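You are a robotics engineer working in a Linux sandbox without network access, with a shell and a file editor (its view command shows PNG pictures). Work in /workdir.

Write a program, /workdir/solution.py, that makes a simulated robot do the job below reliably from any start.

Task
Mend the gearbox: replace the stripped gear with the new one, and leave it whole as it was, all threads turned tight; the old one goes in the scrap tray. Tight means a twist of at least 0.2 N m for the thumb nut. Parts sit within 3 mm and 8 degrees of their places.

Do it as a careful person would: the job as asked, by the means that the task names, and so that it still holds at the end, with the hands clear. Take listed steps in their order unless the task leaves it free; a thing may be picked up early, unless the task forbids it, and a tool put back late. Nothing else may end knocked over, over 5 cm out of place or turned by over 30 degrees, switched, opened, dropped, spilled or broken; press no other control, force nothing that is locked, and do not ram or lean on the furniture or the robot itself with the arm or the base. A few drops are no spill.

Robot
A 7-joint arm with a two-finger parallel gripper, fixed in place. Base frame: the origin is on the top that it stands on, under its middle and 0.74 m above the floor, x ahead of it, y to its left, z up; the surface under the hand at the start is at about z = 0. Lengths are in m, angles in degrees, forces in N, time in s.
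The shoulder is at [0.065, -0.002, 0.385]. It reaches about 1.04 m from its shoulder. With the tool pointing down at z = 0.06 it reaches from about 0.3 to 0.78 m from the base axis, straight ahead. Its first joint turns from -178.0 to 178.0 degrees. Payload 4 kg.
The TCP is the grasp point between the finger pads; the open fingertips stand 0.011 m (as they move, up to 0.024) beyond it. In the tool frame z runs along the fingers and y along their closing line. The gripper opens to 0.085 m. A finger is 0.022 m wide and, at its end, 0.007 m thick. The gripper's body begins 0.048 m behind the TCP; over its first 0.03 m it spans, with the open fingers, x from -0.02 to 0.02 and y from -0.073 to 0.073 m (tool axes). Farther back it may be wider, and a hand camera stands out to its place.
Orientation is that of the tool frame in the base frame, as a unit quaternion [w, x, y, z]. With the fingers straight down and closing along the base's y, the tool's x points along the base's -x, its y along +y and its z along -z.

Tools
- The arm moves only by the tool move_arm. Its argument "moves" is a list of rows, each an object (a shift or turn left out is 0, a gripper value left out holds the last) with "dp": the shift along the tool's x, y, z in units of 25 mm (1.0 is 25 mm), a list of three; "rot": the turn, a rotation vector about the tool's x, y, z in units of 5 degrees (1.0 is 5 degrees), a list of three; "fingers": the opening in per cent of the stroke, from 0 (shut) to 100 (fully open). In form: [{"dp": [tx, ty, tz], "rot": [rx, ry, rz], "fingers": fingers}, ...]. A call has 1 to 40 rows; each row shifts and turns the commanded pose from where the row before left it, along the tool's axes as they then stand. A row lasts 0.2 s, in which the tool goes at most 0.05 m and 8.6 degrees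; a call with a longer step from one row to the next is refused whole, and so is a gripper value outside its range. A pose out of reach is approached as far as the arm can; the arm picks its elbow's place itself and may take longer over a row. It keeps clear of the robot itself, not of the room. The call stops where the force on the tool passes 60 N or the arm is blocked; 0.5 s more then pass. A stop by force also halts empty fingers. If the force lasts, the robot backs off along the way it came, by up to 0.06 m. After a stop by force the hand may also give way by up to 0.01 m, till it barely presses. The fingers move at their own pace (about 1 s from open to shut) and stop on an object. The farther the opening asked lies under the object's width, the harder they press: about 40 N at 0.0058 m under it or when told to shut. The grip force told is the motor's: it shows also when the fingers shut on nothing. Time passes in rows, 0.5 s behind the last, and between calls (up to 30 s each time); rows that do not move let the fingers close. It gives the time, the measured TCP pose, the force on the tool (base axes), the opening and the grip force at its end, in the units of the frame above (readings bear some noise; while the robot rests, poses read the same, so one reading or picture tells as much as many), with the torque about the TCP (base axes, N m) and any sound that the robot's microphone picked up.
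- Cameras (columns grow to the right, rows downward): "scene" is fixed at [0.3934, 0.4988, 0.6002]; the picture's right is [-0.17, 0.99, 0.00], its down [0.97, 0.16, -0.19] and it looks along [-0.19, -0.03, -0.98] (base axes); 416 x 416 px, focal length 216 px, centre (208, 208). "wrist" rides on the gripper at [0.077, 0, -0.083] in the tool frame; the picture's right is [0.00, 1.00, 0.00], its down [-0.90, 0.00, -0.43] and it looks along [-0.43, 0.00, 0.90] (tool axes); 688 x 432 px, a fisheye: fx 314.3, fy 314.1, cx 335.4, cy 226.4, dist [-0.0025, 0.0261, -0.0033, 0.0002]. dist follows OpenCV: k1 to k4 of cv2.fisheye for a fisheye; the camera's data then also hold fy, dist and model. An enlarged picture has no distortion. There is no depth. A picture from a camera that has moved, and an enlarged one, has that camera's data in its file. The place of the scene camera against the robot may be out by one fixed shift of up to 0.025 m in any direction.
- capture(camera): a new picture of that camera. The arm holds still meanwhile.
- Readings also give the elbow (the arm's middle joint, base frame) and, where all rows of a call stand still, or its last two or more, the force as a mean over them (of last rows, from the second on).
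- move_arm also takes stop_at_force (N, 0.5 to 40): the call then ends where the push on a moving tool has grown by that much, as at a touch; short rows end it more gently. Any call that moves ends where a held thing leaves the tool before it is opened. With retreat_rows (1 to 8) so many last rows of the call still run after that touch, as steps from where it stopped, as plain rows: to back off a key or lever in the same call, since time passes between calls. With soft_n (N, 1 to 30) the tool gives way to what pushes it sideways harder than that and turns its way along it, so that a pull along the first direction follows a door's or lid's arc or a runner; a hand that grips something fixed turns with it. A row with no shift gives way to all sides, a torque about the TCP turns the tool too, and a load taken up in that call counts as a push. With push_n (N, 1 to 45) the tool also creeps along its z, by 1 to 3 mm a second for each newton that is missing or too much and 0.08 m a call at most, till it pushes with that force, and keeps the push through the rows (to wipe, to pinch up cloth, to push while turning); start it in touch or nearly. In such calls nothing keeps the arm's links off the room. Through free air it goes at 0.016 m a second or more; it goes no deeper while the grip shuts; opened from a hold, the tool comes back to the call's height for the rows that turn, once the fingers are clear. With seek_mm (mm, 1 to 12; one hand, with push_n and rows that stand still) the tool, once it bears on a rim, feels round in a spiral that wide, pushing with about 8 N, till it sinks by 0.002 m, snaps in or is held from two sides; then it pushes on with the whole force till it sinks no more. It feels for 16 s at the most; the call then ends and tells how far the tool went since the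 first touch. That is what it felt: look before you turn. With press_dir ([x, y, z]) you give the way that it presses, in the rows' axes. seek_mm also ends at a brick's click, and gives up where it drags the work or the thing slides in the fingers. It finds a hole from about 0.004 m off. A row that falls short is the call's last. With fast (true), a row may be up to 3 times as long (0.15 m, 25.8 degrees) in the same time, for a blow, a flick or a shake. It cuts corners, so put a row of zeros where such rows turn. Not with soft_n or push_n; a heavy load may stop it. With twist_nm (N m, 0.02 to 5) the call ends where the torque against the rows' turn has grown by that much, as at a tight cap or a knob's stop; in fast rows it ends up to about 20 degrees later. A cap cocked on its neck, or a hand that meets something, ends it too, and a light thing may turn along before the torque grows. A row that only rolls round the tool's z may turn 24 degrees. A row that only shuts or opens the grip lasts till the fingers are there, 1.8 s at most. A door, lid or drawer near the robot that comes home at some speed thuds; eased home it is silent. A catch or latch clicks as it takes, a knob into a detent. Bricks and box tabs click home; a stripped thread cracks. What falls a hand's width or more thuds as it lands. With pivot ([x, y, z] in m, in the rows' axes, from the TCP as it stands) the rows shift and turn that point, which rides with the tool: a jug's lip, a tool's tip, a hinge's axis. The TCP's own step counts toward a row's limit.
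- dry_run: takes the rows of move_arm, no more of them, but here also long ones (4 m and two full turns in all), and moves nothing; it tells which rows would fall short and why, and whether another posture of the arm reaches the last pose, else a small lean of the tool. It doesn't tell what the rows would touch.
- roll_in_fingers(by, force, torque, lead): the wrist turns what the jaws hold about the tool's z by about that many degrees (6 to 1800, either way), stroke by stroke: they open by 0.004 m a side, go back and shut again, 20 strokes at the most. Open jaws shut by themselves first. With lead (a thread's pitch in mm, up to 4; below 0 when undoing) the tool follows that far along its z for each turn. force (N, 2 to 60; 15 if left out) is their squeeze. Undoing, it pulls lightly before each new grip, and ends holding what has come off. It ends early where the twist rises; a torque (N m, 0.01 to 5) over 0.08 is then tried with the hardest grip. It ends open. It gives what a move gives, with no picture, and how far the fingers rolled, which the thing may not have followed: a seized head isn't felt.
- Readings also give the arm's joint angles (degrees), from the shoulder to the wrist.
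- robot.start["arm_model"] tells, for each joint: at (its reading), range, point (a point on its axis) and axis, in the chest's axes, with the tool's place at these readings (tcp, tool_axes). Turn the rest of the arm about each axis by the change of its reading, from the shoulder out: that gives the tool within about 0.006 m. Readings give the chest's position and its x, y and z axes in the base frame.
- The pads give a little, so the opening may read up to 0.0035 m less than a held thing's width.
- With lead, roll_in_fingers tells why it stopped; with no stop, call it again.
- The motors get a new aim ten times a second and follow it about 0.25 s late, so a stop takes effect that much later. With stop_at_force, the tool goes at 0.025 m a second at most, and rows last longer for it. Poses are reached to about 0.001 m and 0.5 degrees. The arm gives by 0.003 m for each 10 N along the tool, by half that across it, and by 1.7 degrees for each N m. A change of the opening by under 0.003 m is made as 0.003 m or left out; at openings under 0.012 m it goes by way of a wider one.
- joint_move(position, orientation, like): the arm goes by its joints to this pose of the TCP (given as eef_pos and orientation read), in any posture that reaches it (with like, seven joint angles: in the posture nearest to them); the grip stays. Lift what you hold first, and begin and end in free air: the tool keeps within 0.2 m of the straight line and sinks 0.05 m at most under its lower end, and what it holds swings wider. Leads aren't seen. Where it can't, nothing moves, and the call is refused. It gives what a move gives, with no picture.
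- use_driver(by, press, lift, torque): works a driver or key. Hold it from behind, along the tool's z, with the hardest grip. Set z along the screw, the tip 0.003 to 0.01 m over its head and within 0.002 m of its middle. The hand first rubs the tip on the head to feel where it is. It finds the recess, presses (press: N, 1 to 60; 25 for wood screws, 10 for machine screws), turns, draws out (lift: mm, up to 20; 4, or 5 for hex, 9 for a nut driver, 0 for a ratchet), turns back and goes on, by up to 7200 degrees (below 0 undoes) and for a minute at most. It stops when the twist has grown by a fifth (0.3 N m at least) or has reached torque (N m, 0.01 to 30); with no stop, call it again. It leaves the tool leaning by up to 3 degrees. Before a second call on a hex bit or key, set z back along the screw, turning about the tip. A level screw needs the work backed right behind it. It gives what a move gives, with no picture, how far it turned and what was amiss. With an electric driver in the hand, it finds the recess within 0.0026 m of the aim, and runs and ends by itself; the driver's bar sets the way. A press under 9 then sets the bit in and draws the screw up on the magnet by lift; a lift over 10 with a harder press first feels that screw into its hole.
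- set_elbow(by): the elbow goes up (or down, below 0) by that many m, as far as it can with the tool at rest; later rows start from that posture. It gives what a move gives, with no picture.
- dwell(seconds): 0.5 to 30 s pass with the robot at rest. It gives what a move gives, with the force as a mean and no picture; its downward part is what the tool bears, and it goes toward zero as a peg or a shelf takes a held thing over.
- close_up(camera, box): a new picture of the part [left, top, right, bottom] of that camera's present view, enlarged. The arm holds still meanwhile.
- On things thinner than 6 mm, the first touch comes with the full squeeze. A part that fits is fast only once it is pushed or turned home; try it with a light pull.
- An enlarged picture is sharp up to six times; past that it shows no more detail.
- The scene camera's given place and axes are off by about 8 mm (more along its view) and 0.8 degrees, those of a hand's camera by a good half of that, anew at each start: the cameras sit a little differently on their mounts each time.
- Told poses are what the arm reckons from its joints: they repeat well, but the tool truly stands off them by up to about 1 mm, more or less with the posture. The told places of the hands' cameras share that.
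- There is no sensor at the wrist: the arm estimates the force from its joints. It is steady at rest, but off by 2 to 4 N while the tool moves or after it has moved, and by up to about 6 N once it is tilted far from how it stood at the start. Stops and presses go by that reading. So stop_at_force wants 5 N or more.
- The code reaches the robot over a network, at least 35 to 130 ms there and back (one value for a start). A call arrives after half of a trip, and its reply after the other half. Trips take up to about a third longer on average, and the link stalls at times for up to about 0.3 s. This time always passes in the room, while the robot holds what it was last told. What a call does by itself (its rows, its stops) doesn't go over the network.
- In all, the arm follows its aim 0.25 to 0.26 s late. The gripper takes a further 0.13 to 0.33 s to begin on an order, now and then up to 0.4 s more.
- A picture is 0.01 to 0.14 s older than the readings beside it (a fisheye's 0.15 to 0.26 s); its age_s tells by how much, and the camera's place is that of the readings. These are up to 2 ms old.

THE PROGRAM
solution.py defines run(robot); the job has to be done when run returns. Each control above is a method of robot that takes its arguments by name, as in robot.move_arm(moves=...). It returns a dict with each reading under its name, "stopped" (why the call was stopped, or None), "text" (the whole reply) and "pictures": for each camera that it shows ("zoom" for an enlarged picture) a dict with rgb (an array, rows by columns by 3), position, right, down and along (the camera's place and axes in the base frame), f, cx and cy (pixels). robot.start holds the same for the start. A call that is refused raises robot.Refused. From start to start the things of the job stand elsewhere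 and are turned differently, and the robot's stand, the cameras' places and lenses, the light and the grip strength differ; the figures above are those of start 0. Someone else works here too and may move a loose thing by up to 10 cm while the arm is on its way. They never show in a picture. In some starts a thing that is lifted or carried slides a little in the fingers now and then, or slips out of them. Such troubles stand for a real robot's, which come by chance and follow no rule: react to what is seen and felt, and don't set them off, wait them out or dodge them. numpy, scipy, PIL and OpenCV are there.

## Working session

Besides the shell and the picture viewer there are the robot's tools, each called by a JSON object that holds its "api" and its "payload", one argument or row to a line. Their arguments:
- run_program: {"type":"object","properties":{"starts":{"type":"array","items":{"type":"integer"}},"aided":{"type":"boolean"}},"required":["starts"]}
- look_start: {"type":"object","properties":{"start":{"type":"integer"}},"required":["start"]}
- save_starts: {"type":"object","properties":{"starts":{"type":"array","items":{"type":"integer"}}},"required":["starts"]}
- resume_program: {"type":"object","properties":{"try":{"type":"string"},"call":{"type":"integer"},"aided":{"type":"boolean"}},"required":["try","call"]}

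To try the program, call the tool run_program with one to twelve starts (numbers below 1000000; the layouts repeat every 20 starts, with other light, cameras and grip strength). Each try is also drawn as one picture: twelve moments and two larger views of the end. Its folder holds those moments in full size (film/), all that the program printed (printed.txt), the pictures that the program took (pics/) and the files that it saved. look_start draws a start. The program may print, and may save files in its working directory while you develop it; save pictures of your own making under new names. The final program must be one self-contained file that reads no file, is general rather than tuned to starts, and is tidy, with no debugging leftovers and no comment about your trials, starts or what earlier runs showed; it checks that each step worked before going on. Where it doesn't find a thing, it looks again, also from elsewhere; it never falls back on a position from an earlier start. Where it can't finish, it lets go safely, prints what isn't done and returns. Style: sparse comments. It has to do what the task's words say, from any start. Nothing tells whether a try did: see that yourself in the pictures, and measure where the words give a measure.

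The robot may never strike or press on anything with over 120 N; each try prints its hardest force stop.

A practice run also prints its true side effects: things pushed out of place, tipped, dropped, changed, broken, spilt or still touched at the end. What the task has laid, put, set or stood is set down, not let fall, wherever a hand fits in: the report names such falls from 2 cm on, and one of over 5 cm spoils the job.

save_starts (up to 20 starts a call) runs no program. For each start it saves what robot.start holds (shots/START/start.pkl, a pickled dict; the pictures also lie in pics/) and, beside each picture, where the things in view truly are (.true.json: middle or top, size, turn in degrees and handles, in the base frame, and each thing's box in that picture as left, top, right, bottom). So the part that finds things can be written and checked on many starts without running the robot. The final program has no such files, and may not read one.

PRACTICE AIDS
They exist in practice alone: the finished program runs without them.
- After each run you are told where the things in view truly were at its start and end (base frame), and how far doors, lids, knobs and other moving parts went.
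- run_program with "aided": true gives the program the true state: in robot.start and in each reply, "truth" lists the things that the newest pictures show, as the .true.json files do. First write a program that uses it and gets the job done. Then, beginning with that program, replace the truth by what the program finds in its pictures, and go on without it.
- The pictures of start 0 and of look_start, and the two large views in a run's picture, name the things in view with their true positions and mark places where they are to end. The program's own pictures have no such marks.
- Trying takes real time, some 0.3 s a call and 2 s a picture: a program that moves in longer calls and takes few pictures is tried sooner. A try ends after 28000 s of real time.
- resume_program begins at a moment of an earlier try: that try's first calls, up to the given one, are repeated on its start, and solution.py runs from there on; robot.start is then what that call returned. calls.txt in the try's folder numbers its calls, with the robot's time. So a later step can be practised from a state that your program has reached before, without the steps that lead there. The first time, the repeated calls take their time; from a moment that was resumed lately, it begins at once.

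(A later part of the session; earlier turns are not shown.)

```bash
cd /workdir && cat dev/mk.sh && wc -l dev/p*.py && cat dev/p0_head.py dev/p1_shapes.py dev/p2_vision.py
```

```text
#!/bin/bash
# mk.sh [extra files]: build solution.py from the parts
cd /workdir/dev; cat p0_head.py p1_shapes.py p2_vision.py p3_arm.py p4_bench.py p5_job.py "$@" > ../solution.py; python3 -m py_compile ../solution.py && wc -l ../solution.py
  101 dev/p0_head.py
  198 dev/p1_shapes.py
  289 dev/p2_vision.py
  169 dev/p3_arm.py
  245 dev/p4_bench.py
  460 dev/p5_job.py
 1462 total
"""Replaces the stripped gear of the gearbox. Lengths are in mm, angles in degrees."""
from collections import Counter
from contextlib import suppress
from dataclasses import dataclass, replace
from functools import lru_cache, partial
from itertools import product

import cv2
import numpy as np
from scipy import ndimage
from scipy.linalg import eigh
from scipy.optimize import least_squares
from scipy.spatial import KDTree
from scipy.spatial.transform import Rotation

UP = np.array([0.0, 0.0, 1.0])
FLAT = np.array([1.0, 1.0, 0.0])
SIDE = np.array([0.0, 1.0, 0.0])
norm = np.linalg.norm


class Trouble(Exception):
    """A step did not work."""


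class Dropped(Trouble):
    """The part is not in the fingers."""


class Stuck(Trouble):
    """The part does not follow the fingers."""


class Cramped(Trouble):
    """There is no room for the hand."""


def wrap(angle):
    return (angle + 180.0) % 360.0 - 180.0


def turn(axis, angle=1.0):
    return Rotation.from_rotvec(np.radians(angle) * np.asarray(axis, float)).as_matrix()


def rotvec(R):
    return np.degrees(Rotation.from_matrix(R).as_rotvec())


def heading(v):
    return np.degrees(np.arctan2(v[1], v[0]))


def toward(yaw):
    return turn(UP, yaw)[:, 0]


def about(yaw, steps):
    return [yaw + sign * step for step in steps for sign in ((1, -1) if step else (1,))]


def tilt_of(R):
    return np.degrees(np.arccos(np.clip(R[2, 2], -1, 1)))


def trued(R, axis, within_angle):
    """R, turned to have its z along the axis if it nearly has."""
    off = np.degrees(np.cross(R[:, 2], axis))
    return turn(off) @ R if R[:, 2] @ axis > np.cos(np.radians(within_angle)) else R


def hand(yaw, lean=0.0):
    """Tool axes with the camera toward yaw and the fingers leaning that way from straight down."""
    return turn(UP, yaw) @ np.diag([1.0, -1.0, -1.0]) @ turn(SIDE, lean)


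@dataclass
class Pose:
    p: np.ndarray
    R: np.ndarray

    def __call__(self, points):
        return np.asarray(points, float) @ self.R.T + self.p

    def local(self, points):
        return (np.asarray(points, float) - self.p) @ self.R

    def __matmul__(self, other):
        return Pose(self(other.p), self.R @ other.R)

    def inverse(self):
        return Pose(-self.p @ self.R, self.R.T)

    def shifted(self, by):
        return Pose(self.p + by, self.R)


def standing(p, yaw=0.0):
    return Pose(np.asarray(p, float), turn(UP, yaw))


# ---------------------------------------------------------------- shapes

@dataclass
class Round:
    r: float
    z0: float
    z1: float
    teeth: float = 0.0
    x: float = 0.0
    hollow: bool = False

    def inside(self, P, margin=0.0):
        near = (P[..., 0] - self.x) ** 2 + P[..., 1] ** 2 < (self.r - self.teeth / 2 + margin) ** 2
        return near & (P[..., 2] > self.z0 - margin) & (P[..., 2] < self.z1 + margin)

    def edges(self, eye, pitch):
        for z in (self.z0, self.z1):
            for r in {self.r, self.r - self.teeth} if z == self.z1 else {self.r}:
                a = np.linspace(0, 2 * np.pi, max(12, int(6.3 * r / pitch)), endpoint=False)
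                c, s = np.cos(a), np.sin(a)
                yield np.c_[self.x + r * c, r * s, z + 0 * a], np.c_[-s, c, 0 * a], 3.1 if self.teeth else 1.0
        d = np.hypot(eye[0] - self.x, eye[1])
        if not self.hollow and d > 1.5 * self.r:
            for side in (-1, 1):
                a = np.arctan2(eye[1], eye[0] - self.x) + side * np.arccos(self.r / d)
                foot = np.array([self.x + self.r * np.cos(a), self.r * np.sin(a), self.z0])
                yield line(foot, foot + UP * (self.z1 - self.z0), pitch)

    def skin(self):
        a = np.linspace(0, 2 * np.pi, 24, endpoint=False)
        return np.vstack([np.c_[self.x + self.r * np.cos(a), self.r * np.sin(a), z + 0 * a]
                          for z in (self.z0, self.z1)])


@dataclass
class Block:
    lo: tuple
    hi: tuple
    hollow: bool = False

    def inside(self, P, margin=0.0):
        return ((P > np.subtract(self.lo, margin)) & (P < np.add(self.hi, margin))).all(-1)

    def edges(self, eye, pitch):
        corners = self.skin()
        for i in range(8):
            for bit in (1, 2, 4):
                if not i & bit:
                    yield line(corners[i], corners[i | bit], 2 * pitch)

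    def skin(self):
        return np.array([[(self.hi if i >> k & 1 else self.lo)[k] for k in range(3)] for i in range(8)], float)


def line(a, b, pitch):
    n = int(norm(b - a) / pitch)
    s = (np.arange(n)[:, None] + 0.5) / max(n, 1)
    return a + s * (b - a), np.tile((b - a) / norm(b - a), (n, 1)), 1.0


def within(solids, P, margin=0.0):
    hit = np.zeros(P.shape[:-1], bool)
    for solid in solids:
        if not solid.hollow:
            hit |= solid.inside(P, margin)
    return hit


def hidden(solids, P, eye, steps, margin):
    ray = eye - P
    ray /= norm(ray, axis=1, keepdims=True)
    return within(solids, P[:, None] + steps[:, None] * ray[:, None], margin).any(1)


def fingertip(gap):
    """How far the fingertips stand beyond the TCP at this opening."""
    return np.sqrt(57.0 ** 2 - (gap / 2 - 6.0) ** 2) - 33.0


def finger_blocks(gap):
    h, tip = gap / 2, fingertip(gap)
    spans = [(11, h, h + 7.5, tip - 38, tip), (14, h + 6, h + 17, tip - 38, tip - 10),
             (20, h + 1, h + 26, tip - 75, tip - 32), (22, 0, 73, -90, -46)]
    return [Block((-x, min(s * y0, s * y1), z0), (x, max(s * y0, s * y1), z1))
            for x, y0, y1, z0, z1 in spans for s in (-1, 1)]


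@lru_cache(64)
def hand_points(gap):
    """Points on the outside of the fingers, the gripper's body, its camera and the wrist."""
    blocks = finger_blocks(gap) + [Block((-38, -42, -145), (38, 42, -80)), Block((38, -25, -115), (98, 25, -68)),
                                   Block((-44, -44, -350), (44, 44, -145))]
    points = []
    for block in blocks:
        spans = [np.linspace(a, b, int((b - a) / 6) + 2) for a, b in zip(block.lo, block.hi)]
        grid = np.stack(np.meshgrid(*spans), -1).reshape(-1, 3)
        points.append(grid[~block.inside(grid, -0.1)])
    return np.vstack(points)


def bore(height, r=3.27, x=0.0):
    return Round(r, 0, height, x=x, hollow=True)


def lifted(solids, x, z):
    return [replace(s, x=s.x + x, z0=s.z0 + z, z1=s.z1 + z) if isinstance(s, Round)
            else Block(tuple(np.add(s.lo, (x, 0, z))), tuple(np.add(s.hi, (x, 0, z)))) for s in solids]


@dataclass(eq=False)
class Thing:
    name: str
    solids: list
    colour: str
    blot: tuple  # seen from above: half length, half width, radius
    seat: tuple = (0, 0)  # x and z of its foot in the gearbox
    home: tuple = (0, 0)  # x and y beside the gearbox where it is best laid aside
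    grip: float = 0.0  # height of the TCP over its foot
    width: float = 0.0
    pose: Pose = None

    def __post_init__(self):
        self.skin = np.vstack([s.skin() for s in self.solids])
        self.middle = (self.skin.min(0) + self.skin.max(0)) / 2
        self.radius = norm(self.skin - self.middle, axis=1).max()
        points = np.random.default_rng(0).uniform(self.skin.min(0), self.skin.max(0), (1500, 3))
        self.body = points[within(self.solids, points)]
        self.round, self.rests = not self.blot[0], [0, 90, 180]
        if self.round:
            solid = [s for s in self.solids if not s.hollow]
            centre = np.average([s.z0 + s.z1 for s in solid], weights=[s.r ** 2 * (s.z1 - s.z0) for s in solid]) / 2
            self.energy = [self.depth(turn(SIDE, tilt)) + centre * np.cos(np.radians(tilt)) for tilt in range(181)]
            self.rests = sorted({self.settle(tilt) for tilt in range(181)})

    def settle(self, tilt):
        """The tilt at which it comes to lie when let go at this one."""
        if not self.round:
< truncated lines 291-343 >
..., 28)), Block((-65, 52, 0), (65, 55, 28)), Block((-62, -52, 0), (62, 52, 4)),
        Block((-65, -52, 0), (-62, 52, 28)), Block((62, -52, 0), (65, 52, 28))]
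PLATE = Block((-104, -48, 30), (104, 48, 33))
FRAME = [Block((-104, -48, 0), (104, 48, 33)), Block((-125, -12, 0), (125, 12, 6))] + [
    Round(r, 33, top, x=x) for x, r, top in ((-STUD_X, 6, STUD_TOP), (-40, 3, SHAFT_TOP), (0, 3, SHAFT_TOP),
                                             (40, 3, SHAFT_TOP), (STUD_X, 6, STUD_TOP))]
CLOSED = lifted(BRIDGE, 0, 85) + lifted(NUT, STUD_X, 89) + lifted(NUT, -STUD_X, 89) + [PLATE]


# ---------------------------------------------------------------- pictures

class View:
    """A picture with its camera; fix is the camera's shift and turn against its told place."""

    def __init__(self, picture, fix, tool=None, gap=85.0):
        self.rgb = np.asarray(picture["rgb"])
        self.log = np.log(self.rgb.astype(np.float32) + 25)
        self.f = np.array([picture["f"], picture.get("fy", picture["f"])])
        self.centre = np.array([picture["cx"], picture["cy"]])
        self.dist = picture.get("dist") if picture.get("model") == "fisheye" else None
        axes = Rotation.from_matrix(np.array([picture[k] for k in ("right", "down", "along")]).T).as_matrix()
        self.told = Pose(1000 * np.asarray(picture["position"]), axes)
        self.tool, self.blocks, self.ranges = tool, finger_blocks(gap), None
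        self.set_fix(fix)

    def set_fix(self, fix):
        self.camera = self.told @ Pose(np.asarray(fix[:3]), turn(fix[3:]))

    def pixel(self, P):
        c = self.camera.local(P)
        if self.dist is None:
            return c[..., :2] / np.maximum(c[..., 2:], 1.0) * self.f + self.centre - 0.5
        r = norm(c[..., :2], axis=-1, keepdims=True) + 1e-9
        t = np.arctan2(r, c[..., 2:])
        t = t * np.polyval([*self.dist[::-1], 1.0], t * t)
        return c[..., :2] / r * t * self.f + self.centre - 0.5

    def on_level(self, uv, z):
        m = (np.asarray(uv, float) + 0.5 - self.centre) / self.f
        if self.dist is not None:
            t = r = norm(m) + 1e-9
            for _ in range(8):
                t = r / np.polyval([*self.dist[::-1], 1.0], t * t)
            m = m / r * np.tan(min(t, 1.5))
        ray = self.camera.R @ [m[0], m[1], 1.0]
        return self.camera.p + ray * (z - self.camera.p[2]) / min(ray[2], -1e-3)

    def scale(self, P):
        """Pixels per mm at the point P."""
        return norm(self.pixel(P + self.camera.R[:, 0]) - self.pixel(P))

    def screen(self, bodies, point):
        """Notes where the bodies stand in front of the point's surroundings, in an enlarged picture."""
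        uv = np.stack(np.meshgrid(*[np.arange(0, n, 8) for n in self.rgb.shape[1::-1]]), -1)
        rays = np.dstack([(uv + 0.5 - self.centre) / self.f, np.ones(uv.shape[:2])]) @ self.camera.R.T
        self.ranges = np.full(uv.shape[:2], 1e4, np.float32)
        bodies = [(solids, pose) for solids, pose in bodies if norm(pose.p - point) < 200]
        for distance in self.camera.local(point)[2] + np.arange(10, -115, -2.5):
            for solids, pose in bodies:
                self.ranges[within(solids, pose.local(self.camera.p + distance * rays), 0.5)] = distance

    def shows(self, P, border=3):
        uv = self.pixel(P)
        seen = ((uv > border) & (uv < np.array(self.rgb.shape[1::-1]) - border)).all(-1)
        if self.dist is not None:
            seen &= norm(uv - self.centre, axis=-1) < 0.47 * self.rgb.shape[1]
        if self.ranges is not None:
            u, v = np.clip(uv / 8 + 0.5, 0, np.array(self.ranges.shape[::-1]) - 1).astype(int).T
            seen &= self.camera.local(P)[:, 2] < self.ranges[v, u] + 8
        if self.tool is not None:
            eye, Q = self.tool.local(self.camera.p), self.tool.local(P)
            ray = (Q - eye) / norm(Q - eye, axis=-1, keepdims=True)
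            far = norm(Q - eye, axis=-1)
            for block in self.blocks:
                with np.errstate(divide="ignore", invalid="ignore"):
                    a, b = (np.subtract(block.lo, 0.4) - eye) / ray, (np.add(block.hi, 0.4) - eye) / ray
                enter, leave = np.minimum(a, b).max(-1), np.maximum(a, b).min(-1)
                seen &= ~((enter < leave) & (enter < far) & (leave > 0))
        return seen

    def sample(self, image, uv):
        uv = uv.astype(np.float32)
        return cv2.remap(image, uv[..., 0], uv[..., 1], cv2.INTER_LINEAR, borderMode=cv2.BORDER_REPLICATE)


def outline(view, solids, pose, pitch):
    """The edge points of the solids that this view shows: points, tangents and lengths to average over."""
    eye = pose.local(view.camera.p)
    pieces = [piece for solid in solids for piece in solid.edges(eye, pitch)]
    P, T = np.vstack([p for p, _, _ in pieces]), np.vstack([t for _, t, _ in pieces])
    span = np.concatenate([np.full(len(p), s) for p, _, s in pieces])
    keep = view.shows(pose(P))
    P, T, span = P[keep], T[keep], span[keep]
    keep = np.flatnonzero(~hidden(solids, P, eye, np.r_[0.4:6:0.5, 6:70:1.2], -0.05))
    cells = np.round(view.pixel(pose(P[keep])) / (pitch * view.scale(pose.p))) @ [1, 1j]
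    keep = keep[np.unique(cells, return_index=True)[1]]
    return P[keep], T[keep], span[keep]


def in_picture(view, pose, P, T):
    uv = view.pixel(pose(P))
    along = (view.pixel(pose(P + 0.1 * T)) - uv) * 10
    across = along[:, ::-1] * [-1, 1] / (norm(along, axis=1, keepdims=True) + 1e-9)
    return uv, along, across


def saturate(contrast):
    return contrast ** 2 / (contrast ** 2 + 0.12 ** 2)


class Sweep:
    """Slides outlines over a picture, by up to reach, to where they meet the most edges."""

    def __init__(self, view, point, reach, grain):
        self.view, self.pitch = view, 2.5 * grain
        scale = view.scale(point)
        self.k = min(1.0, 1 / (0.7 * grain * scale))
        self.n = int(reach * scale * self.k) + 1
        small = cv2.resize(view.log, None, fx=self.k, fy=self.k, interpolation=cv2.INTER_AREA)
        small = cv2.GaussianBlur(small, (0, 0), 1.2)
        gx, gy = (cv2.Sobel(small, cv2.CV_32F, *d) * 0.45 for d in ((1, 0), (0, 1)))
        slopes = [norm(gx * np.cos(a) + gy * np.sin(a), axis=2) for a in np.arange(12) * np.pi / 12]
        self.maps = [np.pad(saturate(s) * s ** 2 / (s ** 2 + slopes[i - 6] ** 2 + 1e-6), self.n + 1)
                     for i, s in enumerate(slopes)]

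    def __call__(self, thing, pose):
        view, size = self.view, 2 * self.n + 1
        P, T, _ = outline(view, thing.solids, pose, self.pitch)
        if len(P) < 10:
            return -1e9, pose
        uv, _, across = in_picture(view, pose, P, T)
        bins = np.round(np.arctan2(across[:, 1], across[:, 0]) * 12 / np.pi).astype(int) % 12
        total = np.zeros((size, size), np.float32)
        for (u, v), b in zip(np.round((uv + 0.5) * self.k + 0.5).astype(int), bins):
            total += self.maps[b][v:v + size, u:u + size]
        shift = (np.array(np.unravel_index(total.argmax(), total.shape))[::-1] - self.n) / self.k
        middle = pose(thing.middle)
        moved = view.on_level(view.pixel(middle) + shift, middle[2]) - middle
        return (total.max() - 0.3 * len(P)) / np.sqrt(len(P)), pose.shifted(moved)


def nearest_edges(view, solids, pose, reach):
    P, T, span = outline(view, solids, pose, 1.2)
    if len(P) < 10:
        return P, np.zeros((len(P), 2)), np.zeros((len(P), 2)), np.zeros(len(P))
    uv, along, across = in_picture(view, pose, P, T)
    scale = view.scale(pose.p)
    step = max(0.6, reach * scale / 6)
    offsets = np.arange(-8, 9) * step
    grid = (uv[:, None, None] + offsets[:, None, None] * across[:, None, None]
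            + (np.linspace(-0.42, 0.42, 6) * span[:, None])[:, None, :, None] * along[:, None, None])
    blurred = cv2.GaussianBlur(view.log, (0, 0), max(0.8, step))
    profile = view.sample(blurred, grid.reshape(len(P), -1, 2)).reshape(len(P), 17, 6, 3).mean(2)
    slope = norm(profile[:, 2:] - profile[:, :-2], axis=2) * 1.5
    peak = (slope[:, 1:-1] >= slope[:, :-2]) & (slope[:, 1:-1] >= slope[:, 2:])
    strength = peak * saturate(slope[:, 1:-1]) * np.exp(-(offsets[2:-2] / (reach * scale + 0.5)) ** 2)
    rows, best = np.arange(len(P)), (strength * slope[:, 1:-1] ** 0.3).argmax(1)
    a, b, c = (slope[rows, best + i] for i in range(3))
    found = offsets[best + 2] + step * np.clip(0.5 * (a - c) / np.minimum(a - 2 * b + c, -1e-6), -0.5, 0.5)
    return P, uv + found[:, None] * across, across / scale, strength[rows, best]


def refine(views, solids, place, sigma, reaches=(1.5, 1.0, 0.7, 0.5, 0.35, 0.35), start=0.0):
    """Fits the parameters of place(x) to the edges. Returns x, the share of the edges that match, and a score."""
    sigma = np.asarray(sigma, float)
    x = np.zeros(len(sigma)) + start
    for reach in reaches:
        pose = place(x)
        matches = [nearest_edges(view, solids, pose, reach) for view in views]
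        strength = np.concatenate([m[3] for m in matches])

        def misses(y):
            at = place(y)
            return np.concatenate([((view.pixel(at(P)) - uv) * across).sum(1)
                                   for view, (P, uv, across, _) in zip(views, matches)])

        for _ in range(3):
            miss = misses(x)
            J = np.stack([(misses(x + 0.01 * e) - miss) / 0.01 for e in np.eye(len(x))], 1)
            w = strength / (1 + (miss / (0.4 * reach)) ** 2) / 0.4 ** 2
            x = x - np.linalg.solve(J.T * w @ J + np.diag(sigma ** -2), J.T @ (w * miss) + x / sigma ** 2)
    agree = strength * np.exp(-(misses(x) / 0.3) ** 2)
    across = np.vstack([m[2] for m in matches])
    weakest = eigh(across.T * agree @ across, across.T @ across + 1e-6 * np.eye(2))[0][0]
    share = min(agree.sum() / max(len(agree), 30), 1.6 * weakest)  # a mere straight edge matches in one direction only
    return x, share, (share - 0.15) * np.sqrt(len(agree))


def swung(thing, pose, by, shift=0.0):
    """The pose, turned about the thing's middle by this rotation vector."""
    R = pose.R @ turn(by)
    return Pose(pose(thing.middle) + shift - R @ thing.middle, R)


def recognise(view, thing, guesses, reach, grain, sigma, likely=lambda pose: True):
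    """The best pose of the thing near one of the guesses, and the share of its edges that match."""
    sweep = Sweep(view, guesses[0](thing.middle), reach, grain)
    reaches = np.maximum(grain * np.array([2.2, 1.6, 1.2, 0.9, 0.7, 0.5, 0.4, 0.4]), 0.35)
    fits = [(-np.inf, 0.0, guesses[0])]
    for _ in range(2):
        ranked = [pose for _, pose in sorted((sweep(thing, guess) for guess in guesses), key=lambda found: -found[0])]
        stances = [round(tilt_of(pose.R) / 30) for pose in ranked]
        for pose in (ranked[i] for i, stance in enumerate(stances) if i < 3 or stance not in stances[:i]):
            x, share, score = refine([view], thing.solids, lambda x: swung(thing, pose, x[3:], x[:3]), sigma, reaches)
            fit = swung(thing, pose, x[3:], x[:3])
            fits.append((score if likely(fit) else score / 2, share, fit))
        _, share, best = max(fits, key=lambda fit: fit[0])
        if not 0.15 < share < 0.45 or sigma[3] < 5:
            break
        guesses = [swung(thing, best, [a, b, 0]) for a, b in product((-10, -5, 0, 5, 10), repeat=2) if a or b]
    return best, share


CELL = 2.5


def floor_grid(centre, half=550):
    steps = np.arange(-half, half, CELL)
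    x, y = np.meshgrid(steps, steps)
    return centre + np.stack([x, y, 0 * x], -1)


def tint(log, colour):
    r, g, b = np.moveaxis(log, -1, 0)
    chroma = log.max(-1) - log.min(-1)
    shade = {"red": r - 2 * g + b, "yellow": g - b - np.abs(r - g) / 2, "blue": b - r,
             "light": g - np.maximum(chroma - 0.25, 0), "dark": -g - chroma}[colour]
    return np.clip(2 * shade, 0 if colour in ("red", "yellow", "blue") else -0.6, 1)


def blots(view, thing, z):
    """Places at this height where the picture has a patch of the thing's colour and size, with score and yaw."""
    grid = floor_grid(view.camera.p * FLAT + UP * z)
    seen = view.shows(grid)
    log = view.sample(view.log, view.pixel(grid))
    shade = tint(log - np.median(log[seen], 0), thing.colour) * seen
    half_length, half_width, radius = thing.blot
    patch = floor_grid(np.zeros(3), CELL * (int((half_length + half_width + radius + 16) / CELL) + 1))
    yaws = [0] if thing.round else range(0, 180, 5)
    scores = []
    for yaw in yaws:
        out = norm(np.maximum(np.abs(patch @ turn(UP, yaw)) - [half_length, half_width, 0], 0), axis=-1) - radius
        core, rim = out <= 0, (out > 5) & (out < 16)
        scores.append(cv2.filter2D(shade, -1, core / core.sum() - rim / rim.sum()))
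    score = np.max(scores, 0)
    peaks = (score == ndimage.maximum_filter(score, 15)) & (score > 0.17) & seen
    return [(score[i, j], grid[i, j], yaws[np.argmax([s[i, j] for s in scores])]) for i, j in np.argwhere(peaks)]


def off_colour(view, thing, pose):
    """The share of the thing's silhouette that has a colour which the thing can't have."""
    P = pose(thing.body)
    P = P[view.shows(P)]
    if not len(P):
        return 1.0
    r, g, b = view.sample(view.log, view.pixel(P)[None])[0].T
    gaudy = np.ptp([r, g, b], axis=0) > 0.5
    return {"red": r - g < 0.2, "yellow": g - b < 0.1, "blue": r - b > 0.3, "light": gaudy,
            "dark": gaudy | (g > 4.5)}[thing.colour].mean()


class Chart:
    """The bench from above: where it is bare, and where something large and unknown stands."""

    def __init__(self, box):
        self.box, self.cells = box, floor_grid(np.zeros(3))
        self.bare = np.zeros(self.cells.shape[:2], bool)
        self.known = FRAME[0].inside(self.cells, 25)
        self.free = self.unknown = None

    def add(self, view):
        grid = self.box(self.cells)
        soft = cv2.GaussianBlur(view.log, (0, 0), 0.9)
        slope = np.sqrt(sum(cv2.Sobel(soft, cv2.CV_32F, *d) ** 2 for d in ((1, 0), (0, 1))).mean(2)) / 4
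        smooth = view.shows(grid) & (view.sample(slope, view.pixel(grid)) < 0.09)
        areas, _ = ndimage.label(ndimage.binary_erosion(smooth, iterations=4))
        near = areas[(norm(self.cells, axis=-1) < 170) & (areas > 0)]
        if len(near):
            self.bare |= ndimage.binary_dilation(areas == np.bincount(near).argmax(), iterations=4)
        self.measure()

    def explain(self, thing):
        self.known |= thing.distance(self.box(self.cells)) < 20
        self.measure()

    def measure(self):
        def depth(mask):
            return ndimage.distance_transform_edt(mask) * CELL

        inside = depth(~self.bare & ~self.known)
        self.free = depth(self.bare)
        self.unknown = np.maximum(inside, 48) - depth(inside < 48)  # below 0 outside; small things drop out

    def read(self, field, P):
        cells = (self.box.local(P) - self.cells[0, 0])[..., 1::-1] / CELL
        return ndimage.map_coordinates(field, np.moveaxis(np.atleast_2d(cells), -1, 0), order=1, mode="nearest")
```

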